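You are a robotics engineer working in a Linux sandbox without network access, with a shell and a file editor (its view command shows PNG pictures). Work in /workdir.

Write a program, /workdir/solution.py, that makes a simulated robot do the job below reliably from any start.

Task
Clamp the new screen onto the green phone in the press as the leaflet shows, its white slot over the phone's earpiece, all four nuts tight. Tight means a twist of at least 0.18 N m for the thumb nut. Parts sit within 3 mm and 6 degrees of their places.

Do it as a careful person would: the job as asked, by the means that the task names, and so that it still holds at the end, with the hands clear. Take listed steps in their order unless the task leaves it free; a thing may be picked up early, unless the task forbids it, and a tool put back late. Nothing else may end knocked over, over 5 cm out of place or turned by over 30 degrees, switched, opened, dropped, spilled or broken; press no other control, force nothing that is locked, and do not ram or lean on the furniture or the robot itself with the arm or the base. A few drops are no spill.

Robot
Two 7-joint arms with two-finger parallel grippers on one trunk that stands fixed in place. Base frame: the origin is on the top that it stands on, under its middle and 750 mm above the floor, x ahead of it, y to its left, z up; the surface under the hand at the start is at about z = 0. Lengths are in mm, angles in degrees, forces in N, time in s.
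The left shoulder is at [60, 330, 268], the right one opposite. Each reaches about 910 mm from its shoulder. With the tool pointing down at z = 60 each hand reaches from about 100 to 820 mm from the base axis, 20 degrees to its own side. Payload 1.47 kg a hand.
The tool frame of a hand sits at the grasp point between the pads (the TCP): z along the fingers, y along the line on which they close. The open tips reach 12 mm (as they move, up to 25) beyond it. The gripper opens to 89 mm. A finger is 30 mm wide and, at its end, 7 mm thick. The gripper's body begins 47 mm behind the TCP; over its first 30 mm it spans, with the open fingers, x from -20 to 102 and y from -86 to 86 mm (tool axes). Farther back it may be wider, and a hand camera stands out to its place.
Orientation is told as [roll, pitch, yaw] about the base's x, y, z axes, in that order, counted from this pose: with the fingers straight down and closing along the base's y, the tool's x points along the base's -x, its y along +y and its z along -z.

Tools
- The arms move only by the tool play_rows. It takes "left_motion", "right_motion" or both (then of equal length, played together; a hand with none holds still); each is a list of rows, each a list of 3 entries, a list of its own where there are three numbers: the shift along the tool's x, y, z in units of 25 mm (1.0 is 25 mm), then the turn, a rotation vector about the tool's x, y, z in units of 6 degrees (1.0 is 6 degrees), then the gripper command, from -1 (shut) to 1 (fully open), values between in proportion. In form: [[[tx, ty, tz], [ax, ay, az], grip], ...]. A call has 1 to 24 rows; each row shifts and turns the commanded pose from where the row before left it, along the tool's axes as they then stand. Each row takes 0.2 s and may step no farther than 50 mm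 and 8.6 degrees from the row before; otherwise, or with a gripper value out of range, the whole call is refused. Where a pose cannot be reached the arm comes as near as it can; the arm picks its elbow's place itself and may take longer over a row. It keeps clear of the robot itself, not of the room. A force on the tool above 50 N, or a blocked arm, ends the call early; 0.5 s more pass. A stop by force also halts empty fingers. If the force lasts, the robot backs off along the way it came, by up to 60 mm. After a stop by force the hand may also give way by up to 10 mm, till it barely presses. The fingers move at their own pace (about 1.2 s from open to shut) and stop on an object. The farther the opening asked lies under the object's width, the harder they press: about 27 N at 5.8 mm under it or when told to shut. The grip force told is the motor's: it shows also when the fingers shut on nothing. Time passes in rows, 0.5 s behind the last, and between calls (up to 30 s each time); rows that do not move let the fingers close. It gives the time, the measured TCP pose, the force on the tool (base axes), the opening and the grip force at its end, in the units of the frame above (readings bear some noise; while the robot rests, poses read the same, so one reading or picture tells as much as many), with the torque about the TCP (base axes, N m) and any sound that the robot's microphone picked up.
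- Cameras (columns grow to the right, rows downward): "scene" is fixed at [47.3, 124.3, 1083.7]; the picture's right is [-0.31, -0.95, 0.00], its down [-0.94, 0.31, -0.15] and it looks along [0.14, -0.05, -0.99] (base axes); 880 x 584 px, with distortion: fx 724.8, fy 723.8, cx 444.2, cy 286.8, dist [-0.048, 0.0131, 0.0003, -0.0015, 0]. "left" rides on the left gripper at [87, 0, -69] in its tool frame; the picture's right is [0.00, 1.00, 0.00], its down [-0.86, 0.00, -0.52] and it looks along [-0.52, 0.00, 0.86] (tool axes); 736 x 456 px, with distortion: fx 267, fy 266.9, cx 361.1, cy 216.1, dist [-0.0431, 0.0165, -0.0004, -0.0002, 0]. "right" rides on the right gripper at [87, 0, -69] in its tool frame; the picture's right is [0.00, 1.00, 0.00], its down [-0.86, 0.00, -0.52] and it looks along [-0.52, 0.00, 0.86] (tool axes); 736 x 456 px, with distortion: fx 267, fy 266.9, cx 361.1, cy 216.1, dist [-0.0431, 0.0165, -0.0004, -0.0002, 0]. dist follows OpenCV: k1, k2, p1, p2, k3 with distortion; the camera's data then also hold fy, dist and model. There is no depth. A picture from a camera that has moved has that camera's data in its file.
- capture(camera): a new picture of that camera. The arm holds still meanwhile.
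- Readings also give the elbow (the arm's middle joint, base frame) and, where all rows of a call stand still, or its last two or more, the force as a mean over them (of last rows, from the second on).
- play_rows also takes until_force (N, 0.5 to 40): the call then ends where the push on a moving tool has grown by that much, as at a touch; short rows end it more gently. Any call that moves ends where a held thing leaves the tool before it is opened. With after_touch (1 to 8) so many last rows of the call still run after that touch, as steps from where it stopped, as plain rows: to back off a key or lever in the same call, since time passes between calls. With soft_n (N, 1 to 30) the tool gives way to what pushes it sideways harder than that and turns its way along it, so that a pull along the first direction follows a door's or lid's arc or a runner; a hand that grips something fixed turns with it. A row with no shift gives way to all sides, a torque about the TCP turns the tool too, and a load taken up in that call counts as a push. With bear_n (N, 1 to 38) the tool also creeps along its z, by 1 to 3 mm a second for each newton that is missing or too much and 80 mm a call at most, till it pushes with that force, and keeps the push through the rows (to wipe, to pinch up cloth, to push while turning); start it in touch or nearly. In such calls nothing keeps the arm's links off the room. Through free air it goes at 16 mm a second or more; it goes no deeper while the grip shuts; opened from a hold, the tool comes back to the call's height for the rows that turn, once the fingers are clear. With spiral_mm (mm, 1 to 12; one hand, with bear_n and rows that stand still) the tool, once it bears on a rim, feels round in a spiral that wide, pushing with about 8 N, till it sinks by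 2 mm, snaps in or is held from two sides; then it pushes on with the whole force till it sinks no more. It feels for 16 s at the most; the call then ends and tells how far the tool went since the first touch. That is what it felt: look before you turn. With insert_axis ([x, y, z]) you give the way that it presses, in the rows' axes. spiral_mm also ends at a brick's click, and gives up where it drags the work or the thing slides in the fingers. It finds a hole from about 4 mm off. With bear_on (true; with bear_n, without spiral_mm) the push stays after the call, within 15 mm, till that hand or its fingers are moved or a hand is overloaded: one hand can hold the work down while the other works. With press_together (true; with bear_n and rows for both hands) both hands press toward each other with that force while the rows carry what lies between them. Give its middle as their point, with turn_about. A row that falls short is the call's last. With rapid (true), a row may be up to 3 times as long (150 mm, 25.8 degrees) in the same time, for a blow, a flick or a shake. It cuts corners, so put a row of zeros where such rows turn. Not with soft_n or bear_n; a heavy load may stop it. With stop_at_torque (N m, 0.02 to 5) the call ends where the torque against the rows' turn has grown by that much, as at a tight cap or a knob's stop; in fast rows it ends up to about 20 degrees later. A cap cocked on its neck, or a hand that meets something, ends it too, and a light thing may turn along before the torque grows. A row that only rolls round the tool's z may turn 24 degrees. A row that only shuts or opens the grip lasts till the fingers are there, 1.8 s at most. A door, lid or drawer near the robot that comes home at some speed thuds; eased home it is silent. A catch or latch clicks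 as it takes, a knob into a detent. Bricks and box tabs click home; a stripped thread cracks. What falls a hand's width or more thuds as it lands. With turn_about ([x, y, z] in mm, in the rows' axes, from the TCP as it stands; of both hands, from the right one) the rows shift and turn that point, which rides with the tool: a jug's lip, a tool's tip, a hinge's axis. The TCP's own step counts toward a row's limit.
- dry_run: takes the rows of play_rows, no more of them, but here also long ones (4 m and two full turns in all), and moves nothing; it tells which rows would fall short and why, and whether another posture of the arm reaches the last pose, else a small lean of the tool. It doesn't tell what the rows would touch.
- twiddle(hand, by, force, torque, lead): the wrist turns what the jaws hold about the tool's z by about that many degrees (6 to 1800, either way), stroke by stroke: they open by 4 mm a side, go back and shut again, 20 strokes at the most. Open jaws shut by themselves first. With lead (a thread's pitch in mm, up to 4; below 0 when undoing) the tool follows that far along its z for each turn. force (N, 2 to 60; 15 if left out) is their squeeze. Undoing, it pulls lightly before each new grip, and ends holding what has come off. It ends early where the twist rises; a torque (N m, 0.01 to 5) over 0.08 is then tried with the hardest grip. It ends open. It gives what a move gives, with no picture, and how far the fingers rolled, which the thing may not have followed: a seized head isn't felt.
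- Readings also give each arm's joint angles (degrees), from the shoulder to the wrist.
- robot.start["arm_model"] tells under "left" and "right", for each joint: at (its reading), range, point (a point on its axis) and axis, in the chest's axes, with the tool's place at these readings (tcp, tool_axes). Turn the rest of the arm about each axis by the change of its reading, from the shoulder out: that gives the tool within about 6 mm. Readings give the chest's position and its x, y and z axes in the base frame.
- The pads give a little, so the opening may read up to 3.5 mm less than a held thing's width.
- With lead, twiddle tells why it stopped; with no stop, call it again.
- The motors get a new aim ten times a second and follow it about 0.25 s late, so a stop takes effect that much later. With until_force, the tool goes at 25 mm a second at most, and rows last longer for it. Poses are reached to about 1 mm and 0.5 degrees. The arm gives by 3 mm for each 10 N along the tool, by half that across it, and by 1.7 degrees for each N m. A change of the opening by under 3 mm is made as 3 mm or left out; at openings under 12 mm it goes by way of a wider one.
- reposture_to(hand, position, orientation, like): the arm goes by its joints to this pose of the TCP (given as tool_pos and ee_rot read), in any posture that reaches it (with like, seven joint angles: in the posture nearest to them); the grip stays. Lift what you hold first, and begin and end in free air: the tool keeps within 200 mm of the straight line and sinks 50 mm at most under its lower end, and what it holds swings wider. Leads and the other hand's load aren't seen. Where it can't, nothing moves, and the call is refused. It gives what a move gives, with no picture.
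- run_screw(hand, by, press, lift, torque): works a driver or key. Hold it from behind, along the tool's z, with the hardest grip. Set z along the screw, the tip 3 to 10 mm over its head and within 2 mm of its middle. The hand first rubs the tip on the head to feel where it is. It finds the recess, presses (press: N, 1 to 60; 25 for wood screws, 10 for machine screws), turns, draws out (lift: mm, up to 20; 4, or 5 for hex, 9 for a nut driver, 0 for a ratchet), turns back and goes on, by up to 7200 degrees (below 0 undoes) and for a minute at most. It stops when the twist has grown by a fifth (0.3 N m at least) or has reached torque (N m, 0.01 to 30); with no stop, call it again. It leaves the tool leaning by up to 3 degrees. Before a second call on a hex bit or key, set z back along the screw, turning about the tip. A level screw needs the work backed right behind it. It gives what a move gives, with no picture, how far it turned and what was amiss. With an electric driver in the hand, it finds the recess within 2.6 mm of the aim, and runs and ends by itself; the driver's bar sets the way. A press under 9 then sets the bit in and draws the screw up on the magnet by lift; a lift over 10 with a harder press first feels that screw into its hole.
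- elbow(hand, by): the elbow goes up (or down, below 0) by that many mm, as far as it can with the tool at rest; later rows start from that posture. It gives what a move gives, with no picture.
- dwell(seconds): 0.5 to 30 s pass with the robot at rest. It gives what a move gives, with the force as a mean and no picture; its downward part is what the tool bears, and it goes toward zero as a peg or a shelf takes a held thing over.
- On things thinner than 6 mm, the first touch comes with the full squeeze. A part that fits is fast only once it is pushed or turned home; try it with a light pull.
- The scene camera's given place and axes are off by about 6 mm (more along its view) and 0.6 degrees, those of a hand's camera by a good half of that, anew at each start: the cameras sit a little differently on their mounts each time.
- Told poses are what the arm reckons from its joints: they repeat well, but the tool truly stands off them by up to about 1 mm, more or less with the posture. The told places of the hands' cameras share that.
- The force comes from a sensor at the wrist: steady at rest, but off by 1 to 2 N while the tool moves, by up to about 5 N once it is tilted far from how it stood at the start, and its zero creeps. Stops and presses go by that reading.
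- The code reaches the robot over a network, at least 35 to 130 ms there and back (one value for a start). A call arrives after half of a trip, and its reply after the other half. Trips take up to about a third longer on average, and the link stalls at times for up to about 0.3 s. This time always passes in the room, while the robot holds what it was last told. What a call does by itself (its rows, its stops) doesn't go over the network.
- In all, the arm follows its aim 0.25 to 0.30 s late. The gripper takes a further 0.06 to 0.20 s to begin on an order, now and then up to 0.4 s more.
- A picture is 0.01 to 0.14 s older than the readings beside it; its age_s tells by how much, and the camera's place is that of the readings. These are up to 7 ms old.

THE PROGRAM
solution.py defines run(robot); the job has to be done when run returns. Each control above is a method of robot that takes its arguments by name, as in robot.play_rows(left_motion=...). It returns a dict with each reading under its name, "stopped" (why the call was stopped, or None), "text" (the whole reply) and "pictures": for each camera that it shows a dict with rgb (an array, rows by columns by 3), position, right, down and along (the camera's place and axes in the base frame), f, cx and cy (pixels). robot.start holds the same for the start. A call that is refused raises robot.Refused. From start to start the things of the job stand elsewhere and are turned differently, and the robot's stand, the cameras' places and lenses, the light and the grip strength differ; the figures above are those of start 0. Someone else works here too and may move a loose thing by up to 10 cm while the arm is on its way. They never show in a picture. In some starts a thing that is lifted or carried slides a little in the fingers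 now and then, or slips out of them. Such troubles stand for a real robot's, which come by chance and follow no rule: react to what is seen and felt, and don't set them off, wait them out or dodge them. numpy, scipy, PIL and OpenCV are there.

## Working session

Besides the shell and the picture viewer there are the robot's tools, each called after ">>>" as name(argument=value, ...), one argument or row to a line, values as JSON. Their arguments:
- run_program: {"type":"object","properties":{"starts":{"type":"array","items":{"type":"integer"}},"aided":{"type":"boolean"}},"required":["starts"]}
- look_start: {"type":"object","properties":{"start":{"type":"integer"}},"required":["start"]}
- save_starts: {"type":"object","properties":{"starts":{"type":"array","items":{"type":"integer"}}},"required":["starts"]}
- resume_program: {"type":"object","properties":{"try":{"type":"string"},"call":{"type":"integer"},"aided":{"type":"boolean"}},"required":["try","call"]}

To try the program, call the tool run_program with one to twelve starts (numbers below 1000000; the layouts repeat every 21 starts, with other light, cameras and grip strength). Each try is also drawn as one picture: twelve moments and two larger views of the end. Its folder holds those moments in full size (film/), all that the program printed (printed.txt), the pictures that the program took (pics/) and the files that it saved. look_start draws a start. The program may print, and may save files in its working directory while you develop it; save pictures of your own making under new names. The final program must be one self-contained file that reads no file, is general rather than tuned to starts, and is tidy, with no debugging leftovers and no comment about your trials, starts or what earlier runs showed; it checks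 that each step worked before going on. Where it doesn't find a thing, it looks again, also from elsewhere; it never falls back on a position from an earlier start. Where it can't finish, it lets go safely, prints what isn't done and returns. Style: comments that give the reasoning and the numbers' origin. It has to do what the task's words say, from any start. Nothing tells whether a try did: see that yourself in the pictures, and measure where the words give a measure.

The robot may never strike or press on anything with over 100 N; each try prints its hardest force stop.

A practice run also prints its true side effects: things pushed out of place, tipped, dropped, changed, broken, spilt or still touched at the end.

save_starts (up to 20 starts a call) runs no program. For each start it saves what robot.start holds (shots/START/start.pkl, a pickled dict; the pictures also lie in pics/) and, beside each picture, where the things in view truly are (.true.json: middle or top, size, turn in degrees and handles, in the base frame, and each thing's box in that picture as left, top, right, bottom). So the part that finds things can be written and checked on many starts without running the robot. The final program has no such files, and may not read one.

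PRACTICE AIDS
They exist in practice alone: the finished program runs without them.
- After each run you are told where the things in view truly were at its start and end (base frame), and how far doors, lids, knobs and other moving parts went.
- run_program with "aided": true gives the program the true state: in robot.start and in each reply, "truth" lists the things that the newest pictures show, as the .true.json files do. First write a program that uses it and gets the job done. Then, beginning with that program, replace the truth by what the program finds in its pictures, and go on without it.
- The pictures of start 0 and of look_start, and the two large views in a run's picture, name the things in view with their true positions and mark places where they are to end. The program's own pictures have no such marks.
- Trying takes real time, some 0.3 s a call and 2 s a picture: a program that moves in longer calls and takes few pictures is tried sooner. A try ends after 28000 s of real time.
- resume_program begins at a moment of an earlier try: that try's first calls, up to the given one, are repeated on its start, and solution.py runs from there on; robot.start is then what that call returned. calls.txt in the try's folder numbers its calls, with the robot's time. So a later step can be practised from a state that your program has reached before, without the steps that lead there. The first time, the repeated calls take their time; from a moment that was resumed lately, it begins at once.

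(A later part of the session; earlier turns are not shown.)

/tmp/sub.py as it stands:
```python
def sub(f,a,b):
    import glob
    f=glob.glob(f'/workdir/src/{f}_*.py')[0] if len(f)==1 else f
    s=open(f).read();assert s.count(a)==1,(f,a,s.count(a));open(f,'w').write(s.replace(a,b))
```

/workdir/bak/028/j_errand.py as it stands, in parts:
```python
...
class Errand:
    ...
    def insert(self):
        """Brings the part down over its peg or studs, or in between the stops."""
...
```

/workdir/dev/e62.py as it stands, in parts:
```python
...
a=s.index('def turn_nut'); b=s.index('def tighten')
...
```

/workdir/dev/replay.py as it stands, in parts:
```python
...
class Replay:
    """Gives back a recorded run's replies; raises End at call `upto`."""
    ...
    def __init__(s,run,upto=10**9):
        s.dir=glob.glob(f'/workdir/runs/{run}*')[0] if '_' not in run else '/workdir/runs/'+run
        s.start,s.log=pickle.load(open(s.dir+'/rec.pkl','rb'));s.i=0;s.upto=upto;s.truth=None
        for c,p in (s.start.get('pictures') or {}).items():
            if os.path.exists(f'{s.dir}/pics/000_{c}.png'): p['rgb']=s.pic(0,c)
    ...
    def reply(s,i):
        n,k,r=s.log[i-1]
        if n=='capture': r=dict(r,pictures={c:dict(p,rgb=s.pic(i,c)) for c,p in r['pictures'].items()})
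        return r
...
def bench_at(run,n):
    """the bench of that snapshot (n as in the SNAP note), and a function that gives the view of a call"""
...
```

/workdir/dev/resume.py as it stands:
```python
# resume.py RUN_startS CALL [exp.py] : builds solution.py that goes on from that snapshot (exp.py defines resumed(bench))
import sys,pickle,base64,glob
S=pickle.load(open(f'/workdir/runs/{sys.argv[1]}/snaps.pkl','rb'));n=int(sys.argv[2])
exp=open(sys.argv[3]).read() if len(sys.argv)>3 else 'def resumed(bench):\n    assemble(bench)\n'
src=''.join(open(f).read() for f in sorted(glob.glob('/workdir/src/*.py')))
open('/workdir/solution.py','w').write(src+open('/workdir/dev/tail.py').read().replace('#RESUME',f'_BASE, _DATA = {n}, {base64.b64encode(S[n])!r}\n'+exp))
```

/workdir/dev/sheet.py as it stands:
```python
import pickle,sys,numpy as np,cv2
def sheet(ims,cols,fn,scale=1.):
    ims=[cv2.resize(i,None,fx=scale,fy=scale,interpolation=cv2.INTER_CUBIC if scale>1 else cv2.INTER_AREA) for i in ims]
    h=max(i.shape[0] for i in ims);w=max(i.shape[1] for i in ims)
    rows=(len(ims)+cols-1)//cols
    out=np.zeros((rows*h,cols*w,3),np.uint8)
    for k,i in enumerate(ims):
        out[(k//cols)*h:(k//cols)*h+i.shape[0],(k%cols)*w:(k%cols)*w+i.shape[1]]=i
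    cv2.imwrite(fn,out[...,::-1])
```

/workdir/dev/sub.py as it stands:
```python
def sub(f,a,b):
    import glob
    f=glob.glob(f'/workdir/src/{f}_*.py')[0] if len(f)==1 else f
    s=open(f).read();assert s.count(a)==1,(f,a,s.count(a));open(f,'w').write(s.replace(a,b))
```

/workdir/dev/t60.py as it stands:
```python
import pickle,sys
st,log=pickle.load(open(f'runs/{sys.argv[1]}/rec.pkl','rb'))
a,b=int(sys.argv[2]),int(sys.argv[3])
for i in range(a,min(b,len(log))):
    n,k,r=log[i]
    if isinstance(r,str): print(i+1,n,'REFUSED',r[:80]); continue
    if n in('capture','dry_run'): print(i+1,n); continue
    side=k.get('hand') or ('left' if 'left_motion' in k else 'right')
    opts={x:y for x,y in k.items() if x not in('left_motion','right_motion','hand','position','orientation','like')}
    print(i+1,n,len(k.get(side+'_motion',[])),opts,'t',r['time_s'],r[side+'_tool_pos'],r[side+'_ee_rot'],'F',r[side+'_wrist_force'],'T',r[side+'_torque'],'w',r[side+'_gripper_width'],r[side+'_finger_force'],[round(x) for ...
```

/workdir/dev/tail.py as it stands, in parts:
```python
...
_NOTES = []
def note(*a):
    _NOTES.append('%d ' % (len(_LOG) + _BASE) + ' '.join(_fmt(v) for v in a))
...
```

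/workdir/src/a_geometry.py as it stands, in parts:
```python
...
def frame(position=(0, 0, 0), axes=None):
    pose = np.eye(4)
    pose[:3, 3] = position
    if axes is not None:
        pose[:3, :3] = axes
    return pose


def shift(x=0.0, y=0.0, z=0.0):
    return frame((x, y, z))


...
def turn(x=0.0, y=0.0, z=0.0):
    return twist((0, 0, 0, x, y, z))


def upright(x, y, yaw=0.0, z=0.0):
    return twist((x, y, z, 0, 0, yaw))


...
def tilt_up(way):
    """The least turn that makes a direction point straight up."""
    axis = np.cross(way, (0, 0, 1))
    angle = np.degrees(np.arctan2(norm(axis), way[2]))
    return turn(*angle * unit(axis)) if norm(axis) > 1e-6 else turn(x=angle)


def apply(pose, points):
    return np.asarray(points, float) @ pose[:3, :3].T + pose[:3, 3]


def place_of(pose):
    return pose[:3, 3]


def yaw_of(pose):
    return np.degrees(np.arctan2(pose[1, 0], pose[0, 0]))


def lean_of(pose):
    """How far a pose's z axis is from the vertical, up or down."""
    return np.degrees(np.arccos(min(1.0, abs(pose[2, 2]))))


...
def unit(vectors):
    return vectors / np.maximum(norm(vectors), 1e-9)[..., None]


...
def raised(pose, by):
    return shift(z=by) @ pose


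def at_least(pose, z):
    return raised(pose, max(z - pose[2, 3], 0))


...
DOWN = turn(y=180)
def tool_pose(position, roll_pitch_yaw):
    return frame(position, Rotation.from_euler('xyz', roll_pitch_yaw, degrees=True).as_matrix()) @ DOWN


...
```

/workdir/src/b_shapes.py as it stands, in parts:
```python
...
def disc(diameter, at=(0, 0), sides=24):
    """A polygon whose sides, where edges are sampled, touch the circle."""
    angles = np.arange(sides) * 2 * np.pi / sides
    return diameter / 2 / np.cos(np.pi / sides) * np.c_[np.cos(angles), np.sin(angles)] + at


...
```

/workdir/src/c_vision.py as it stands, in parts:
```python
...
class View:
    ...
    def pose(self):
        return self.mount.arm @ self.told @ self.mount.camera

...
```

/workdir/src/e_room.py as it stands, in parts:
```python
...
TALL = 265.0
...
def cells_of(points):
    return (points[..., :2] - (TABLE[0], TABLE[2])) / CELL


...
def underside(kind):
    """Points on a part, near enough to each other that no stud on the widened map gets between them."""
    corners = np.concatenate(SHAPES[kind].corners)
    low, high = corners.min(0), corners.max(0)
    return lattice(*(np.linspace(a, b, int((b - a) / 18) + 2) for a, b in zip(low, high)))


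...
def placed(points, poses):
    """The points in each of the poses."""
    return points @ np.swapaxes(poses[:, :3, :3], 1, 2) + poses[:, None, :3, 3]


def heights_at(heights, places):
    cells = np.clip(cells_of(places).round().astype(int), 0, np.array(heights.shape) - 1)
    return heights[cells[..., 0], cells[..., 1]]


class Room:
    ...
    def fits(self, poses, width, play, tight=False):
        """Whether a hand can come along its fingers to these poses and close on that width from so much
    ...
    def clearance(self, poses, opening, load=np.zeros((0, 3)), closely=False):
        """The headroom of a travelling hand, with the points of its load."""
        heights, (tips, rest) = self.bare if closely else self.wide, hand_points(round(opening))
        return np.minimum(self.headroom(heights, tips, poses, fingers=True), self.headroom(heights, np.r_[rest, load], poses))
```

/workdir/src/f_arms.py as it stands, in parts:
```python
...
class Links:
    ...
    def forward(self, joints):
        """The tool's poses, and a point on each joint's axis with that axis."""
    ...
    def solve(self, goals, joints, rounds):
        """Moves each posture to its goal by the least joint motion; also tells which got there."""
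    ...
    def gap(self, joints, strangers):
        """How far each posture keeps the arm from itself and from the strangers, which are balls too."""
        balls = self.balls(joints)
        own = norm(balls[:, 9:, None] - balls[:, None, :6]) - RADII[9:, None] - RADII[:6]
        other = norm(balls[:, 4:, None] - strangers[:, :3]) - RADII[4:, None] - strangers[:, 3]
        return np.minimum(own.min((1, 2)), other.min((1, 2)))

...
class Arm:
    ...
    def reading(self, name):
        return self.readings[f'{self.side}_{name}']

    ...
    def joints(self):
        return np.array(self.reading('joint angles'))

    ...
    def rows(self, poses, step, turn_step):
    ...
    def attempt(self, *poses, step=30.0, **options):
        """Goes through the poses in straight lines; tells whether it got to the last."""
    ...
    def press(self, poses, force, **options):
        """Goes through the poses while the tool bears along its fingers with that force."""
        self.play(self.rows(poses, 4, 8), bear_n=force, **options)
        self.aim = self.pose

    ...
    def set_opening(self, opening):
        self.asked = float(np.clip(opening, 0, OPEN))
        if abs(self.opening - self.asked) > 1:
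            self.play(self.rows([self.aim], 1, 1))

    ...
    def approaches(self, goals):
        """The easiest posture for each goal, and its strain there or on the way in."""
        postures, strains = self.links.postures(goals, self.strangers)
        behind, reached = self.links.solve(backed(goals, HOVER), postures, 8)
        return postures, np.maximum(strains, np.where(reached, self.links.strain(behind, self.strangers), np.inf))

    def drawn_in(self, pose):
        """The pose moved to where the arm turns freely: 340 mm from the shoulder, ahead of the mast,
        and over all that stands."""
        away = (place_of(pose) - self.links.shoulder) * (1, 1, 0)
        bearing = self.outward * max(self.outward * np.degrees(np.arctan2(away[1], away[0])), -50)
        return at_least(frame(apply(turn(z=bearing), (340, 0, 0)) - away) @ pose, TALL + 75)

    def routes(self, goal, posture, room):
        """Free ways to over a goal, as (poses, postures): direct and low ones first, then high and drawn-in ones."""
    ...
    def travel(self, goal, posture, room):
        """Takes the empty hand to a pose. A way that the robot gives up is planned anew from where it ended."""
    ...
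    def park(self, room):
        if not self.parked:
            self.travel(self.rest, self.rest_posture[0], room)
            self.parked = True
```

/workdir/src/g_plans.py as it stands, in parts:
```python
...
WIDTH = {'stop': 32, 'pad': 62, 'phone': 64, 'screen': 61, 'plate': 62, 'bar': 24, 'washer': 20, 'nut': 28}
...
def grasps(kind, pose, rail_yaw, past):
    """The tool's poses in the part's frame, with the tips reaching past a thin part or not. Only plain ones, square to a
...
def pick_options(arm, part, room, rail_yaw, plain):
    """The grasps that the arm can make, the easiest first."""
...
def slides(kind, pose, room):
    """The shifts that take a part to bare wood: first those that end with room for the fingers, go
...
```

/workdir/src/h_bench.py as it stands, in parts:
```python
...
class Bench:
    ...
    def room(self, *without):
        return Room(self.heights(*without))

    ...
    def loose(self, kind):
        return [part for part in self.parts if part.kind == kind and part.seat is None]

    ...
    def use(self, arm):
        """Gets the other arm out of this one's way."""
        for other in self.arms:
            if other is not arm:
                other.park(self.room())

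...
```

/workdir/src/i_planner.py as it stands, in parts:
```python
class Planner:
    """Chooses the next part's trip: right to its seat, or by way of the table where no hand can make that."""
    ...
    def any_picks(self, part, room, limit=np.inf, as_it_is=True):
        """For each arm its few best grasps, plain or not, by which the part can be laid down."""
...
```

```bash
cd /workdir/dev; export OMP_NUM_THREADS=1; cat > t90.py <<'EOF'
from replay import *
np.set_printoptions(precision=0,suppress=True,linewidth=150)
for n in (761,764):
    b,view,R=bench_at('064_start370',n);arm=b.arms[0];room=b.room()
    print(n,arm.joints,arm.links.range.T,'gap',arm.links.gap(arm.joints[None],arm.strangers))
    goal,posture=arm.rest,arm.rest_posture[0];print('rest',posture)
    for first, last, drawn_in in ((110, 110, 0), (170, 110, 0), (170, 170, 0), (110, 110, 1), (170, 170, 1),(240, 240, 1), (TALL + 75, TALL + 75, 0), (TALL + 75, 110, 1), (110, TALL + 75, 1)):
        start, end = at_least(arm.aim, first), at_least(goal, last)
        stations = [start, arm.drawn_in(start), arm.drawn_in(end), end] if drawn_in else [start, end]
        seeds = np.repeat([arm.joints, posture], len(stations) // 2, 0)
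        postures, reached = arm.links.solve(np.array(stations), seeds, 20)
        way = np.concatenate([np.linspace(a, b, 30) for a, b in zip(postures, postures[1:])])
        spare = np.minimum(np.sin(np.linspace(0, np.pi, len(way))) * 5, 1)
        print(first,last,drawn_in,reached,(arm.links.gap(way, arm.strangers)-15*spare+15).min().round(),(room.clearance(arm.links.forward(way)[0], arm.opening)-30*spare).min().round(),postures[:2])
EOF
python3 t90.py; grep -n "def at_least" -A6 ../src/*.py; cat ../src/a_geometry.py | sed -n 1,134p
```

```text
761 [   9.   65.   58.   94.   75.    3. -139.] [[-175. -116. -175.   -3. -175.  -95. -175.]
 [ 175.  118.  175.  181.  175.  178.  175.]] gap [211.]
rest [-55.  -5.  -0. 104.   0.  81.   0.]
110 110 0 [ True  True] 201.0 -842.0 [[   9.   56.   57.   97.   73.    5. -130.]
 [ -55.   -5.   -0.  104.    0.   81.    0.]]
170 110 0 [ True  True] 201.0 -754.0 [[  10.   46.   53.   99.   70.   10. -118.]
 [ -55.   -5.   -0.  104.    0.   81.    0.]]
170 170 0 [ True  True] 201.0 -754.0 [[  10.   46.   53.   99.   70.   10. -118.]
 [ -55.   -5.   -0.  104.    0.   81.    0.]]
110 110 1 [ True  True  True  True] 136.0 -204.0 [[   9.   56.   57.   97.   73.    5. -130.]
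 [ -55.   85.  139.  141.  126.  -53. -171.]]
170 170 1 [ True  True  True  True] 136.0 -204.0 [[  10.   46.   53.   99.   70.   10. -118.]
 [ -55.   85.  139.  141.  126.  -53. -171.]]
240 240 1 [ True  True  True  True] 136.0 -204.0 [[  12.   35.   50.  100.   64.   16. -104.]
 [ -55.   85.  139.  141.  126.  -53. -171.]]
340.0 340.0 0 [ True  True] 201.0 -628.0 [[ 14.  25.  44.  96.  55.  25. -86.]
 [-55.  -5.  -0. 104.   0.  81.   0.]]
340.0 110 1 [ True  True  True  True] 136.0 -204.0 [[  14.   25.   44.   96.   55.   25.  -86.]
 [ -55.   85.  139.  141.  126.  -53. -171.]]
110 340.0 1 [ True  True  True  True] 136.0 -204.0 [[   9.   56.   57.   97.   73.    5. -130.]
 [ -55.   85.  139.  141.  126.  -53. -171.]]
764 [-124.   61.  154.  162.   39.   41.  -78.] [[-175. -116. -175.   -3. -175.  -95. -175.]
 [ 175.  118.  175.  181.  175.  178.  175.]] gap [68.]
rest [-55.  -5.  -0. 104.   0.  81.   0.]
110 110 0 [ True  True] 82.0 -215.0 [[-124.   61.  154.  163.   39.   41.  -78.]
 [ -55.   -5.   -0.  104.    0.   81.    0.]]
170 110 0 [ True  True] 82.0 -215.0 [[-124.   61.  154.  163.   39.   41.  -78.]
 [ -55.   -5.   -0.  104.    0.   81.    0.]]
170 170 0 [ True  True] 82.0 -215.0 [[-124.   61.  154.  163.   39.   41.  -78.]
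 [ -55.   -5.   -0.  104.    0.   81.    0.]]
110 110 1 [ True  True  True  True] 67.0 -247.0 [[-124.   61.  154.  163.   39.   41.  -78.]
 [-124.   61.  154.  163.   39.   41.  -78.]]
170 170 1 [ True  True  True  True] 67.0 -247.0 [[-124.   61.  154.  163.   39.   41.  -78.]
 [-124.   61.  154.  163.   39.   41.  -78.]]
240 240 1 [ True  True  True  True] 67.0 -247.0 [[-124.   61.  154.  163.   39.   41.  -78.]
 [-124.   61.  154.  163.   39.   41.  -78.]]
340.0 340.0 0 [ True  True] 82.0 -215.0 [[-124.   61.  154.  163.   39.   41.  -78.]
 [ -55.   -5.   -0.  104.    0.   81.    0.]]
340.0 110 1 [ True  True  True  True] 67.0 -247.0 [[-124.   61.  154.  163.   39.   41.  -78.]
 [-124.   61.  154.  163.   39.   41.  -78.]]
110 340.0 1 [ True  True  True  True] 67.0 -247.0 [[-124.   61.  154.  163.   39.   41.  -78.]
 [-124.   61.  154.  163.   39.   41.  -78.]]
../src/a_geometry.py:111:def at_least(pose, z):
../src/a_geometry.py-112-    return raised(pose, max(z - pose[2, 3], 0))
../src/a_geometry.py-113-
../src/a_geometry.py-114-
../src/a_geometry.py-115-def backed(tool, by):
../src/a_geometry.py-116-    """A tool's pose drawn back along its fingers."""
../src/a_geometry.py-117-    return tool @ shift(z=-by)
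"""Builds up the phone press as its leaflet shows: corner stops, pad, phone, screen, plate, bars, washers
and nuts, and then tightens the nuts crosswise.

The hands' cameras survey the table and are calibrated on the parts themselves. Each part is measured
again from close by, carried by whichever arm reaches both it and its seat (or else by way of the table),
set in by feel, and checked in a picture. A part that was moved or has slipped is searched for, and is
slid clear or turned back on its feet if need be. All four nuts are turned snug before any is turned
tight by the wrist's torque, and at the end the stops are looked over once more.
"""
import collections
import contextlib
import functools
import itertools

import cv2
import numpy as np
from scipy import ndimage
from scipy.spatial import ConvexHull
from scipy.spatial.transform import Rotation


# --------------------------------------------------------------------------------------
# Poses: 4 x 4 matrices, in mm; angles are in degrees throughout.
# --------------------------------------------------------------------------------------

def frame(position=(0, 0, 0), axes=None):
    pose = np.eye(4)
    pose[:3, 3] = position
    if axes is not None:
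        pose[:3, :3] = axes
    return pose


def shift(x=0.0, y=0.0, z=0.0):
    return frame((x, y, z))


def twist(motion):
    """A pose from six numbers: a shift and a rotation vector."""
    return frame(motion[:3], cv2.Rodrigues(np.radians(np.array(motion[3:], float)))[0])


def untwist(pose):
    return np.r_[pose[:3, 3], Rotation.from_matrix(pose[:3, :3]).as_rotvec(degrees=True)]


def turn(x=0.0, y=0.0, z=0.0):
    return twist((0, 0, 0, x, y, z))


def upright(x, y, yaw=0.0, z=0.0):
    return twist((x, y, z, 0, 0, yaw))


def inverse(pose):
    return np.linalg.inv(pose)


def nudged(pose, motion):
    """The pose shifted along the base's axes, and turned about them where it stands."""
    step = twist(motion)
    return frame(place_of(pose) + place_of(step), step[:3, :3] @ pose[:3, :3])


def tilt_up(way):
    """The least turn that makes a direction point straight up."""
    axis = np.cross(way, (0, 0, 1))
    angle = np.degrees(np.arctan2(norm(axis), way[2]))
    return turn(*angle * unit(axis)) if norm(axis) > 1e-6 else turn(x=angle)


def apply(pose, points):
    return np.asarray(points, float) @ pose[:3, :3].T + pose[:3, 3]


def place_of(pose):
    return pose[:3, 3]


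def yaw_of(pose):
    return np.degrees(np.arctan2(pose[1, 0], pose[0, 0]))


def lean_of(pose):
    """How far a pose's z axis is from the vertical, up or down."""
    return np.degrees(np.arccos(min(1.0, abs(pose[2, 2]))))


def norm(vectors):
    return np.linalg.norm(vectors, axis=-1)


def unit(vectors):
    return vectors / np.maximum(norm(vectors), 1e-9)[..., None]


def apart(a, b):
    """The distance and the angle between two poses."""
    step = untwist(inverse(a) @ b)
    return norm(step[:3]), norm(step[3:])


def blend(a, b, share):
    return a @ twist(share * untwist(inverse(a) @ b))


def raised(pose, by):
    return shift(z=by) @ pose


def at_least(pose, z):
    return raised(pose, max(z - pose[2, 3], 0))


def backed(tool, by):
    """A tool's pose drawn back along its fingers."""
    return tool @ shift(z=-by)


def ramp(value, zero, one):
    """A soft threshold: 0 at `zero` and beyond, 1 at `one` and beyond."""
    return np.clip((value - zero) / (one - zero), 0, 1)


# The tool with its fingers straight down, from which the robot counts its orientation.
DOWN = turn(y=180)


def tool_pose(position, roll_pitch_yaw):
    return frame(position, Rotation.from_euler('xyz', roll_pitch_yaw, degrees=True).as_matrix()) @ DOWN


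def roll_pitch_yaw(pose):
    return Rotation.from_matrix((pose @ DOWN)[:3, :3]).as_euler('xyz', degrees=True)
```

```bash
cd /workdir; export OMP_NUM_THREADS=1; python3 - <<'EOF'
import sys
sys.path.insert(0,'dev')
from sub import sub
sub('f','''        """The pose moved to where the arm turns freely: 340 mm from the shoulder, ahead of the mast,
        and over all that stands."""
        away = (place_of(pose) - self.links.shoulder) * (1, 1, 0)
        bearing = self.outward * max(self.outward * np.degrees(np.arctan2(away[1], away[0])), -50)
        return at_least(frame(apply(turn(z=bearing), (340, 0, 0)) - away) @ pose, TALL + 75)
''','''        """The pose moved to where the arm turns freely: 340 mm from the shoulder, ahead of the mast, over all
        that stands, and with the fingers straight down, as a leaning hand would fold the arm up there."""
        away = (place_of(pose) - self.links.shoulder) * (1, 1, 0)
        bearing = self.outward * max(self.outward * np.degrees(np.arctan2(away[1], away[0])), -50)
        place = place_of(pose) - away + apply(turn(z=bearing), (340, 0, 0))
        return at_least(frame(place, (tilt_up(-pose[:3, 2]) @ pose)[:3, :3]), TALL + 75)
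''')
EOF
cd dev; cat lib.py | head -20; python3 t90.py
```

```text
import glob,pickle,sys,os
sys.path.insert(0,'/workdir/dev')
from sheet import sheet
def source(): return ''.join(open(f).read() for f in sorted(glob.glob('/workdir/src/*.py')))
import numpy as np
np.set_printoptions(suppress=True,linewidth=200,precision=2)
def note(*a): pass
def truth(*a): pass
exec(source(),globals())
NAMES={'press base':'press','corner stop':'stop','silicone pad':'pad','screenless phone':'phone','new screen':'screen','press plate':'plate','clamp bar':'bar','thick washer':'washer','thumb nut':'nut'}
def true_pose(t):
    k=NAMES[t['name']];c=t['centre'];T=upright(c[0],c[1],t['yaw'],t['foot_top_z'][0])
    if k=='stop':T=T@shift(8,8)
    if k=='bar':T=T@turn(z=90)
    return k,T
def load(run):
    L=pickle.load(open(f'/workdir/runs/{run}/log.pkl','rb'));m={'left':Mount(),'right':Mount()};V=[];tr={}
    for l in L:
        for t in l[2].get('truth',[]):
            if t['name'] in NAMES: tr[(t['name'],tuple(t['centre']))]=true_pose(t)
761 [   9.   65.   58.   94.   75.    3. -139.] [[-175. -116. -175.   -3. -175.  -95. -175.]
 [ 175.  118.  175.  181.  175.  178.  175.]] gap [211.]
rest [-55.  -5.  -0. 104.   0.  81.   0.]
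110 110 0 [ True  True] 201.0 -842.0 [[   9.   56.   57.   97.   73.    5. -130.]
 [ -55.   -5.   -0.  104.    0.   81.    0.]]
170 110 0 [ True  True] 201.0 -754.0 [[  10.   46.   53.   99.   70.   10. -118.]
 [ -55.   -5.   -0.  104.    0.   81.    0.]]
170 170 0 [ True  True] 201.0 -754.0 [[  10.   46.   53.   99.   70.   10. -118.]
 [ -55.   -5.   -0.  104.    0.   81.    0.]]
110 110 1 [ True  True  True  True] 136.0 21.0 [[   9.   56.   57.   97.   73.    5. -130.]
 [  18.  -30.   24.  124.   12.   84.  -52.]]
170 170 1 [ True  True  True  True] 136.0 21.0 [[  10.   46.   53.   99.   70.   10. -118.]
 [  18.  -30.   24.  124.   12.   84.  -52.]]
240 240 1 [ True  True  True  True] 136.0 21.0 [[  12.   35.   50.  100.   64.   16. -104.]
 [  18.  -30.   24.  124.   12.   84.  -52.]]
340.0 340.0 0 [ True  True] 201.0 -628.0 [[ 14.  25.  44.  96.  55.  25. -86.]
 [-55.  -5.  -0. 104.   0.  81.   0.]]
340.0 110 1 [ True  True  True  True] 136.0 21.0 [[ 14.  25.  44.  96.  55.  25. -86.]
 [ 18. -30.  24. 124.  12.  84. -52.]]
110 340.0 1 [ True  True  True  True] 136.0 21.0 [[   9.   56.   57.   97.   73.    5. -130.]
 [  18.  -30.   24.  124.   12.   84.  -52.]]
764 [-124.   61.  154.  162.   39.   41.  -78.] [[-175. -116. -175.   -3. -175.  -95. -175.]
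 [ 175.  118.  175.  181.  175.  178.  175.]] gap [68.]
rest [-55.  -5.  -0. 104.   0.  81.   0.]
110 110 0 [ True  True] 82.0 -215.0 [[-124.   61.  154.  163.   39.   41.  -78.]
 [ -55.   -5.   -0.  104.    0.   81.    0.]]
170 110 0 [ True  True] 82.0 -215.0 [[-124.   61.  154.  163.   39.   41.  -78.]
 [ -55.   -5.   -0.  104.    0.   81.    0.]]
170 170 0 [ True  True] 82.0 -215.0 [[-124.   61.  154.  163.   39.   41.  -78.]
 [ -55.   -5.   -0.  104.    0.   81.    0.]]
110 110 1 [ True  True  True  True] 82.0 -148.0 [[-124.   61.  154.  163.   39.   41.  -78.]
 [-116.   27.  169.  124.   -5.   83.  -35.]]
170 170 1 [ True  True  True  True] 82.0 -148.0 [[-124.   61.  154.  163.   39.   41.  -78.]
 [-116.   27.  169.  124.   -5.   83.  -35.]]
240 240 1 [ True  True  True  True] 82.0 -148.0 [[-124.   61.  154.  163.   39.   41.  -78.]
 [-116.   27.  169.  124.   -5.   83.  -35.]]
340.0 340.0 0 [ True  True] 82.0 -215.0 [[-124.   61.  154.  163.   39.   41.  -78.]
 [ -55.   -5.   -0.  104.    0.   81.    0.]]
340.0 110 1 [ True  True  True  True] 82.0 -148.0 [[-124.   61.  154.  163.   39.   41.  -78.]
 [-116.   27.  169.  124.   -5.   83.  -35.]]
110 340.0 1 [ True  True  True  True] 82.0 -148.0 [[-124.   61.  154.  163.   39.   41.  -78.]
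 [-116.   27.  169.  124.   -5.   83.  -35.]]
```

```bash
cd /workdir; export OMP_NUM_THREADS=1; python3 - <<'EOF'
import sys
sys.path.insert(0,'dev')
from sub import sub
sub('f','''        """Free ways to over a goal, as (poses, postures): direct and low ones first, then high and drawn-in ones."""
        for first, last, drawn_in in ((110, 110, 0), (170, 110, 0), (170, 170, 0), (110, 110, 1), (170, 170, 1),
                                      (240, 240, 1), (TALL + 75, TALL + 75, 0), (TALL + 75, 110, 1), (110, TALL + 75, 1)):
            start, end = at_least(self.aim, first), at_least(goal, last)
            stations = [start, self.drawn_in(start), self.drawn_in(end), end] if drawn_in else [start, end]
            seeds = np.repeat([self.joints, posture], len(stations) // 2, 0)
            postures, reached = self.links.solve(np.array(stations), seeds, 20)
''','''        """Free ways to over a goal, as (poses, postures): direct and low ones first, then high and drawn-in ones."""
        high = TALL + 75
        for first, last, kind in ((110, 110, 'direct'), (170, 110, 'direct'), (170, 170, 'direct'), (110, 110, 'in'),
                                  (170, 170, 'in'), (240, 240, 'in'), (high, high, 'direct'), (high, 110, 'in'),
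                                  (110, high, 'in'), (170, 170, 'unwinding'), (high, high, 'unwinding')):
            start, end = at_least(self.aim, first), at_least(goal, last)
            stations = [start, end] if kind == 'direct' else [start, self.drawn_in(start), self.drawn_in(end), end]
            seeds = np.repeat([self.joints, posture], len(stations) // 2, 0)
            postures, reached = self.links.solve(np.array(stations), seeds, 20)
            if kind == 'unwinding':
                # A shoulder that has got twisted round is wound back with the upper arm upright and the forearm level.
                postures = np.insert(postures, 2, postures[1:3].mean(0) * (1, 0, 1, 0, 0, 0, 1) + (0, 0, 0, 90, 0, 90, 0), 0)
                stations.insert(2, self.links.forward(postures)[0][2])
''')
EOF
cd dev; cat > t91.py <<'EOF'
from replay import *
np.set_printoptions(precision=0,suppress=True,linewidth=150)
b,view,R=bench_at('064_start370',764);arm=b.arms[0];room=b.room()
for st,po in arm.routes(arm.rest,arm.rest_posture[0],room): print(po,[place_of(s) for s in st])
g=upright(440,290,0,150)@DOWN
for st,po in arm.routes(g,arm.links.postures([g],arm.strangers)[0][0],room): print(po,[place_of(s) for s in st])
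EOF
python3 t91.py
cat > t92.py <<'EOF'
from replay import *
import time
b,view,R=bench_at('064_start378',int(sys.argv[1]))
print([p.kind for p in b.lost],[p.kind for p in b.parts if p.seat is None])
part=(b.lost+b.loose('nut'))[0]
if part not in b.parts: b.parts.append(part)
room=b.room(part);h=room.bare
print(place_of(part.pose))
im=np.clip(h*2,0,255).astype(np.uint8)
i0,j0=cells_of(np.array([300,60.])).astype(int);i1,j1=cells_of(np.array([660,420.])).astype(int)
c=cv2.applyColorMap(im[i0:i1,j0:j1],cv2.COLORMAP_JET)
p=cells_of(place_of(part.pose)).astype(int);cv2.circle(c,(int(p[1]-j0),int(p[0]-i0)),7,(255,255,255),1)
cv2.imwrite('/tmp/v.png',cv2.resize(c[::-1,::-1],None,fx=4,fy=4,interpolation=0))
gs=grasps('nut',part.pose,b.rail_yaw,False)
tools=np.array([part.pose@g.onset for g in gs])
for play in (6,3,2):
    f=room.fits(tools,gs[0].span,play,tight=play<3);print(play,f.sum(),len(f))
for arm in b.arms:
    po,st=arm.approaches(tools);print(arm.side,(st<np.inf).sum(),((st<np.inf)&f).sum())
    print(len(pick_options(arm,part,room,b.rail_yaw,False)))
print({a.side:[(round(p.cost,1),round(lean_of(part.pose@p.grasp.tool))) for p in v] for a,v in Planner(b).any_picks(part,room).items()})
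print(len(slides('nut',part.pose,room)),[place_of(s).round() for s in slides('nut',part.pose,room)][:6])
EOF
grep SNAP ../runs/064_start378/notes.txt | awk '$1>=641' | head -4; python3 t92.py 650
```

```text
[[-124.   61.  154.  163.   39.   41.  -78.]
 [-116.   27.  169.  124.   -5.   83.  -35.]
 [ -86.    0.   85.   90.    0.   90.  -17.]
 [ -55.  -27.    0.  124.    0.   83.    0.]
 [ -55.   -5.   -0.  104.    0.   81.    0.]] [array([278., -69., 341.]), array([279., -69., 341.]), array([ 531., -337.,  392.]), array([ 256., -608.,  340.]), array([ 320., -700.,  340.])]
[[-124.   61.  154.  163.   39.   41.  -78.]
 [-116.   27.  169.  124.   -5.   83.  -35.]
 [ -86.    0.   85.   90.    0.   90.  -17.]
 [ -55.  -27.    0.  124.    0.   83.    0.]
 [ -55.   -5.   -0.  104.    0.   81.    0.]] [array([278., -69., 341.]), array([279., -69., 341.]), array([ 531., -337.,  392.]), array([ 256., -608.,  340.]), array([ 320., -700.,  340.])]
641 SNAP 641
641 SNAP 641
650 SNAP 650
650 SNAP 650
['nut'] ['press']
[508.   237.22  16.  ]
6 0 144
3 0 144
2 0 144
right 50 0
0
left 134 0
0
{'right': [], 'left': []}
0 []
```

View /tmp/v.png

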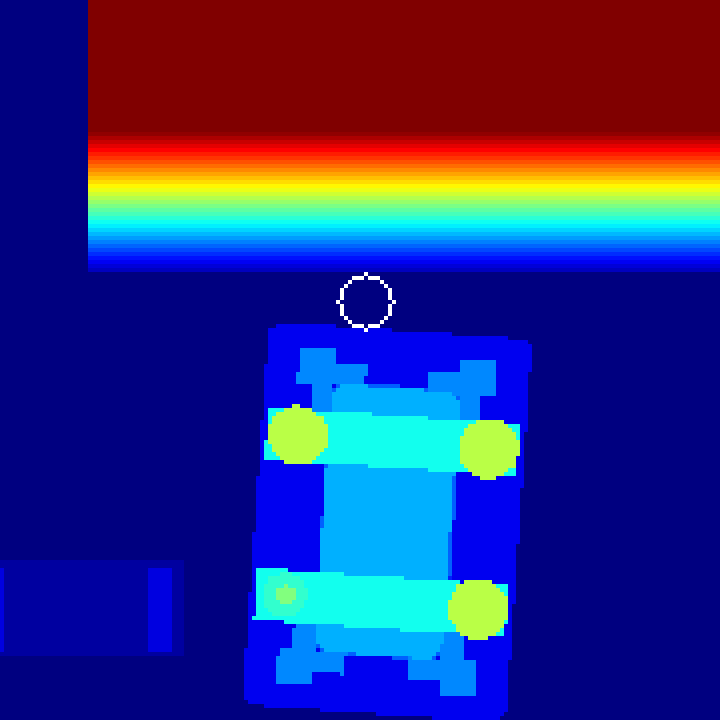

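```bash
cd /workdir/dev; export OMP_NUM_THREADS=1; cat >> t92.py <<'EOF'
kind,pose='nut',part.pose
points, level = underside(kind) * (1, 1, 0), upright(*place_of(pose)[:2], yaw_of(pose))
print(yaw_of(pose),len(points),len(disc(1)))
for way in ((0,-1,0),(0,1,0)):
    poses = np.array([shift(*by * np.array(way)) @ level for by in range(0, 190, 5)])
    under = heights_at(room.near, placed(points, poses)).mean(1)
    taller = (heights_at(room.wide, placed(points, poses)) > apply(pose, points)[:, 2].max() + 2).mean(1)
    print(under.round(1),taller.round(2))
EOF
python3 t92.py 650 | tail -8; grep -n "def disc" -A5 ../src/*.py; grep -n "underside(" ../src/*.py
```

```text
0
left 134 0
0
{'right': [], 'left': []}
0 []
141.94441102357237 18 24
[6.4 6.4 6.4 6.4 6.4 6.4 6.4 6.4 6.4 6.4 6.4 4.9 4.9 4.9 4.9 4.9 4.9 4.9 3.3 3.3 3.3 3.3 3.3 3.3 3.3 3.3 3.3 3.3 3.3 3.3 3.3 3.3 3.3 3.3 3.3 3.3 3.3 3.3] [0.22 0.22 0.22 0.22 0.22 0.22 0.22 0.22 0.22 0.22 0.33 0.33 0.33 0.22 0.22 0.22 0.22 0.22 0.22 0.22 0.22 0.22 0.22 0.22 0.22 0.22 0.22 0.22 0.22 0.22 0.22 0.22 0.22 0.22 0.22 0.22 0.22 0.22]
[ 6.4  6.4  6.4  6.4  8.5 10.1 10.1  8.   8.   6.4  6.4  3.3  3.3  3.3  3.3  3.3  3.3  3.3  3.3  3.3  3.3  3.3  3.3  3.3  3.3  3.3  3.3  3.3  0.9  0.9  0.   0.   0.   0.   0.   0.   0.   0. ] [0.22 0.22 0.33 0.33 0.33 0.33 0.33 0.33 0.33 0.22 0.22 0.22 0.22 0.22 0.22 0.22 0.22 0.22 0.22 0.22 0.22 0.22 0.22 0.22 0.22 0.22 0.22 0.22 0.22 0.22 0.   0.   0.   0.   0.   0.   0.   0.  ]
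../src/b_shapes.py:17:def disc(diameter, at=(0, 0), sides=24):
../src/b_shapes.py-18-    """A polygon whose sides, where edges are sampled, touch the circle."""
../src/b_shapes.py-19-    angles = np.arange(sides) * 2 * np.pi / sides
../src/b_shapes.py-20-    return diameter / 2 / np.cos(np.pi / sides) * np.c_[np.cos(angles), np.sin(angles)] + at
../src/b_shapes.py-21-
../src/b_shapes.py-22-
../src/e_room.py:124:def underside(kind):
../src/g_plans.py:202:    load, shares = apply(inverse(plan.grasp.tool), underside(plan.part.kind)), np.linspace(0, 1, 49)
../src/g_plans.py:284:    points, level = underside(kind) * (1, 1, 0), upright(*place_of(pose)[:2], yaw_of(pose))
../src/i_planner.py:36:                return itertools.compress(goals, room.headroom(room.wide, underside(part.kind), poses)
../src/i_planner.py:37:                                          >= room.headroom(0 * heights, underside(part.kind), poses) - 1)
```

```bash
cd /workdir; export OMP_NUM_THREADS=1; python3 dev/t60.py 064_start377 378 392 | cut -c1-260;  cd dev; cat > t93.py <<'EOF'
from replay import *
R=Replay('064_start377')
for i in (376,377,378):
    n,k,r=R.log[i-1]
    print(i,n,{a:b for a,b in k.items() if 'motion' not in a},r['text'][:900] if i==378 else '')
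b,view,R=bench_at('064_start377',357)
for p in b.parts+b.lost: print(p.kind,place_of(p.pose).round(),round(yaw_of(p.pose)),p.seat,end='; ')
print(b.supports['stand'][1][:2,3])
ims=[]
for n in range(360,400):
    if R.log[n-1][0]=='capture' and n in (363,365,367,383,385,387): ims.append(list(R.reply(n)['pictures'].values())[0]['rgb'][...,::-1])
print(len(ims))
cv2.imwrite('/tmp/v.png',np.vstack([np.hstack(ims[:2]),np.hstack(ims[-2:])]))
EOF
python3 t93.py
```

```text
379 play_rows 2 {} t 632.4 [244.6, 332.4, 70.2] [0.0, 0.1, -90.4] F [0.4, -0.2, 0.2] T [0.03, 0.06, 0.0] w 30.2 0.1 [64, 56, 20, 61, -18, 66, -7] 
380 play_rows 1 {} t 634.7 [244.5, 332.5, 70.3] [0.0, 0.2, -90.4] F [0.6, -0.2, 0.2] T [0.03, 0.07, 0.0] w 88.9 0.0 [64, 56, 20, 61, -18, 66, -7] 
381 play_rows 1 {} t 636.2 [244.4, 332.2, 107.9] [0.0, 0.1, -90.4] F [0.2, 0.1, 0.1] T [-0.02, 0.03, -0.01] w 88.9 0.1 [64, 54, 20, 59, -17, 70, -8] 
382 reposture_to 0 {} t 640.3 [281.2, 290.5, 149.7] [-0.1, 0.0, 29.8] F [0.4, 0.0, -0.4] T [0.0, 0.06, -0.01] w 88.9 0.0 [69, 42, 2, 69, -1, 69, -139] 
383 capture
384 reposture_to 0 {} t 643.5 [282.7, 293.1, 150.1] [0.0, 0.1, -90.0] F [0.2, -0.1, 0.0] T [0.02, 0.03, -0.01] w 88.9 0.1 [70, 43, 0, 68, 0, 69, -20] 
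385 capture
386 reposture_to 0 {} t 646.7 [283.6, 292.2, 150.6] [0.0, -0.1, 149.9] F [0.3, 0.1, 0.3] T [-0.01, 0.04, 0.0] w 88.9 0.1 [70, 43, 1, 68, 0, 69, 100] 
387 capture
388 reposture_to 0 {} t 650.9 [278.2, -71.0, 340.6] [-0.1, -0.2, 150.0] F [0.3, -0.2, -0.4] T [0.02, 0.06, 0.0] w 88.9 0.1 [56, -27, -5, 124, -2, 83, 82] 
389 reposture_to 0 {} t 652.8 [398.4, -346.0, 341.2] [-0.3, -0.2, 137.6] F [0.2, -0.1, 0.0] T [0.01, 0.05, 0.0] w 88.9 0.1 [0, -27, -2, 124, -1, 83, 40] 
390 reposture_to 0 {} t 655.4 [255.3, -608.1, 341.0] [0.0, 0.2, 125.1] F [0.5, 0.0, 0.1] T [0.0, 0.07, 0.0] w 88.9 0.0 [-54, -27, 0, 124, 0, 83, 0] 
391 reposture_to 0 {} t 657.3 [318.7, -700.1, 340.3] [0.0, 0.0, 125.1] F [0.1, 0.1, 0.2] T [-0.01, 0.01, 0.0] w 88.9 0.0 [-54, -5, -1, 104, 0, 81, 0] 
392 reposture_to 0 {} t 660.1 [348.5, 390.5, 169.6] [-0.3, -0.1, 89.8] F [-0.3, 0.3, 0.5] T [-0.05, -0.04, 0.01] w 88.6 0.1 [-12, -32, 0, 156, 0, 56, -102] 
376 play_rows {'bear_n': 5} 
377 play_rows {'bear_n': 5} 
378 play_rows {'bear_n': 5} time_s: 630.7
left_tool_pos: [320.6, 700.3, 339.6]
left_ee_rot: [-0.2, -0.2, -124.7]
left_wrist_force: [-0.2, 0.4, 0.1]
left_torque: [-0.05, -0.04, 0.02]
left_gripper_width: 88.6
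left_finger_force: 0.1
left_joint angles: [-50.3, -4.9, -4.2, 104.0, -0.6, 81.1, 0.9]
left_elbow: [73.9, 352.9, 564.0]
right_tool_pos: [245.7, 333.1, 31.3]
right_ee_rot: [0.0, 0.1, -90.4]
right_wrist_force: [0.1, -1.0, 2.7]
right_torque: [-0.07, -0.05, 0.0]
right_gripper_width: 30.2
right_finger_force: 0.1
right_joint angles: [66.9, 58.6, 13.2, 61.6, -12.8, 61.0, -9.5]
right_elbow: [158.0, -71.1, 377.0]
right joints allow a turn about the tool's z of: [0.0, -180.0]
chest position: [-0.1, 0.1, 268.1]
chest axes: [[1.0, 0.0, 0.0], [0.0, 1.0, 0.0], [0.0, 0.0, 1.0]]
stops so far: 1, the hardest at 50 N
stopped in row 19 (right hand): the force on the tool passed its limit at 50 N (the readings are from after the sto
press [350. 207.   0.] 177 None; plate [536. 463.   0.] 69 None; washer [292. -98.  10.] 0 None; washer [343. -97.  10.] 0 None; washer [393. -97.  10.] 0 None; bar [274. -55.   0.] 1 None; bar [333.  55.   0.] 123 None; nut [220.  31.   0.] 0 None; nut [ 376. -205.    0.] 1 None; washer [242. -97.  10.] 0 None; stop [423. 163.  14.] -93 1; stop [272. 170.  14.] 177 0; nut [  89. -187.    0.] 0 None; nut [ 540. -121.    0.] 0 None; stop [277. 252.  14.] 87 3; stop [428. 244.  14.] -3 2; pad [349. 207.  14.] -3 0; screen [349. 391.  12.] -94 None; phone [396. 306.   9.] 0 None; [350.54 382.56]
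6
```

View /tmp/v.png

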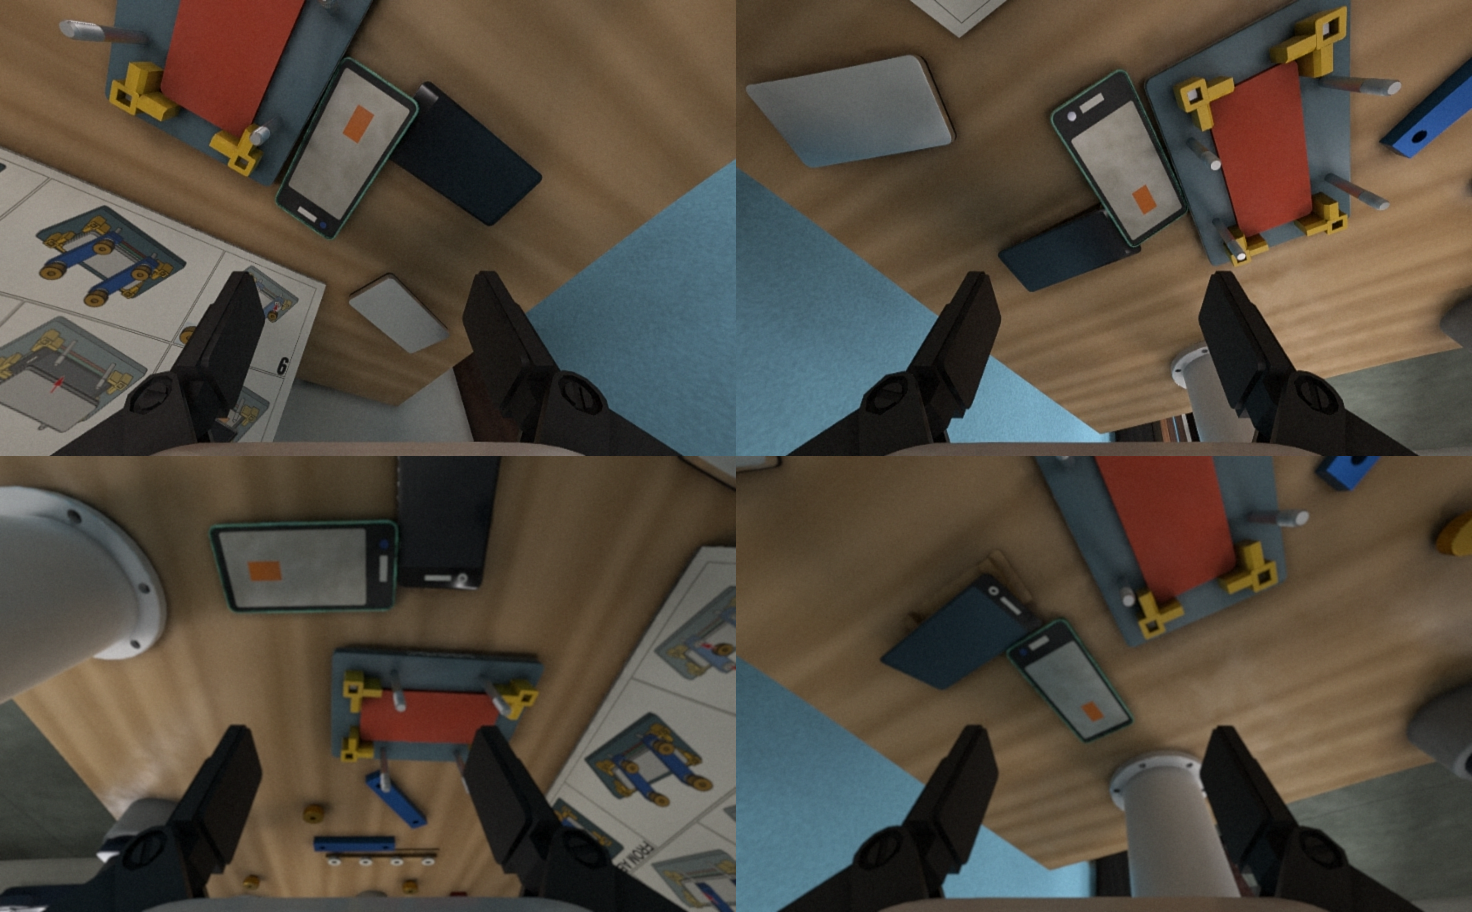

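```bash
cd /workdir; export OMP_NUM_THREADS=1; python3 - <<'EOF'
import sys
sys.path.insert(0,'dev')
from sub import sub
sub('g','''    points, level = underside(kind) * (1, 1, 0), upright(*place_of(pose)[:2], yaw_of(pose))
    roomy = np.r_[points, points * (1, 1 + 20 / WIDTH[kind], 0)]
    found = []
    for way in unit(disc(1)):
''','''    points = underside(kind) * (1, 1, 0)
    roomy = np.r_[points, points * (1, 1 + 20 / WIDTH[kind], 0)]
    found = []
    for way in unit(disc(1)):
        # The square that stands for a round part is set along the way, so that it passes where the part does.
        level = upright(*place_of(pose)[:2], np.degrees(np.arctan2(-way[0], way[1])) if kind in ('washer', 'nut') else yaw_of(pose))
''')
EOF
cd dev; python3 t92.py 650 | sed -n 11p; cd ..; grep SNAP runs/064_start377/notes.txt | head -3; cat > dev/e71.py <<'EOF'
def resumed(bench):
    right, left = bench.arms
    bench.use(right); right.set_opening(30)
    g = tool_pose([330, 310, 110], [0, 0, -90.4])
    right.travel(g, right.links.postures([g], right.strangers)[0][0], bench.room())
    for z in (31, 60):
        for x in (270, 255, 245, 235, 222):
            e = tool_pose([x, 333, z], [0, 0, -90.4])
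            r = right.robot.dry_run(right_motion=right.rows([tool_pose([330, 310, z], [0, 0, -90.4]), e], 1e3, 1e3))
            _NOTES.append(f'{x} {z} ' + r['text'][:300].replace('\n', ' | '))
    g = tool_pose([440, 60, 110], [0, 0, -90.4])
    right.travel(g, right.links.postures([g], right.strangers)[0][0], bench.room())
    right.attempt(raised(right.aim, -110), step=3, until_force=2)
    right.press([right.aim] * 4, 5)
    t = right.readings['time_s']; a = right.aim
    right.press([shift(0, 2 * k) @ a for k in range(20)], 5, until_force=20)
    note('drag', place_of(right.pose) - place_of(a), right.readings['time_s'] - t, right.readings['stopped'], right.reading('wrist_force'))
    right.attempt(raised(right.aim, 150))
    p = np.array([10., 46, 53, 99, 70, 10, -118]); g = right.links.forward(p[None])[0][0]
    right.travel(g, p, bench.room()); note('lean', right.joints)
    right.attempt(frame((279, -69, 341), right.aim[:3, :3]), step=45); note('folded', right.joints)
    right.park(bench.room()); note('parked', right.joints)
EOF
python3 dev/resume.py 064_start377 $(grep SNAP runs/064_start377/notes.txt | sed -n 2p | cut -d' ' -f3) dev/e71.py
```

```text
1 [array([ -0., -50.,   0.])]
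0 SNAP 0
39 SNAP 39
61 SNAP 61
```

>>> resume_program(
  try="064_start377",
  call=39,
)

```text
start 377: the program ran to its end; ended at 118 s after 25 calls; force stops 0; side effects: none; picture: runs/065_start377/film.png
truly, at the start (base frame, mm): press base middle [349.0, 207.0, 32.0], turned 177.0 degrees; corner stop middle [110.0, 127.0, 10.0], turned -18.0 degrees; corner stop middle [186.0, 148.0, 10.0], turned -153.0 degrees; corner stop middle [171.0, 283.0, 10.0], turned 52.0 degrees; silicone pad middle [459.0, -7.0, 3.0], turned -85.0 degrees; screenless phone middle [159.0, 458.0, 4.0], turned -24.0 degrees; new screen middle [350.0, 382.0, 13.0], turned -89.0 degrees; press plate middle [535.0, 463.0, 5.0], turned -111.0 degrees; clamp bar middle [333.0, 55.0, 6.0], turned -147.0 degrees; clamp bar middle [274.0, -55.0, 6.0], turned -89.0 degrees; thick washer middle [242.0, -97.0, 12.0], turned -90.0 degrees; thick washer middle [292.0, -97.0, 12.0], turned -90.0 degrees; thick washer middle [342.0, -97.0, 12.0], turned -90.0 degrees; thick washer middle [392.0, -97.0, 12.0], turned -90.0 degrees; thumb nut middle [375.0, -205.0, 8.0], turned -80.0 degrees; thumb nut middle [89.0, -186.0, 8.0], turned -43.0 degrees
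truly, at the end (base frame, mm): press base middle [349.0, 207.0, 32.0], turned 177.0 degrees; corner stop middle [110.0, 127.0, 10.0], turned -18.0 degrees; corner stop middle [186.0, 148.0, 10.0], turned -153.0 degrees; corner stop middle [171.0, 283.0, 10.0], turned 52.0 degrees; silicone pad middle [461.0, 28.0, 3.0], turned -85.0 degrees; screenless phone middle [159.0, 458.0, 4.0], turned -24.0 degrees; new screen middle [350.0, 382.0, 13.0], turned -89.0 degrees; press plate middle [535.0, 463.0, 5.0], turned -111.0 degrees; clamp bar middle [333.0, 55.0, 6.0], turned -147.0 degrees; clamp bar middle [274.0, -55.0, 6.0], turned -89.0 degrees; thick washer middle [242.0, -97.0, 12.0], turned -90.0 degrees; thick washer middle [292.0, -97.0, 12.0], turned -90.0 degrees; thick washer middle [342.0, -97.0, 12.0], turned -90.0 degrees; thick washer middle [392.0, -97.0, 12.0], turned -90.0 degrees; thumb nut middle [375.0, -205.0, 8.0], turned -80.0 degrees; thumb nut middle [89.0, -186.0, 8.0], turned -43.0 degrees
```

```bash
cd /workdir; cat runs/065_start377/notes.txt | cut -c1-330
```

```text
270 31 every row is in reach
255 31 every row is in reach
245 31 every row is in reach
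235 31 every row is in reach
222 31 every row is in reach
270 60 every row is in reach
255 60 every row is in reach
245 60 every row is in reach
235 60 every row is in reach
222 60 every row is in reach
57 drag [1.8 35 -0.00] 4.6 None [-0.30 -3.2 4.7]
59 lean [9.4 46 54 99 69 9.7 -117]
60 folded [-124 62 154 163 39 41 -77]
64 parked [-54 -5.3 -1.1 104 -0.20 81 0.40]
cpu 0
```

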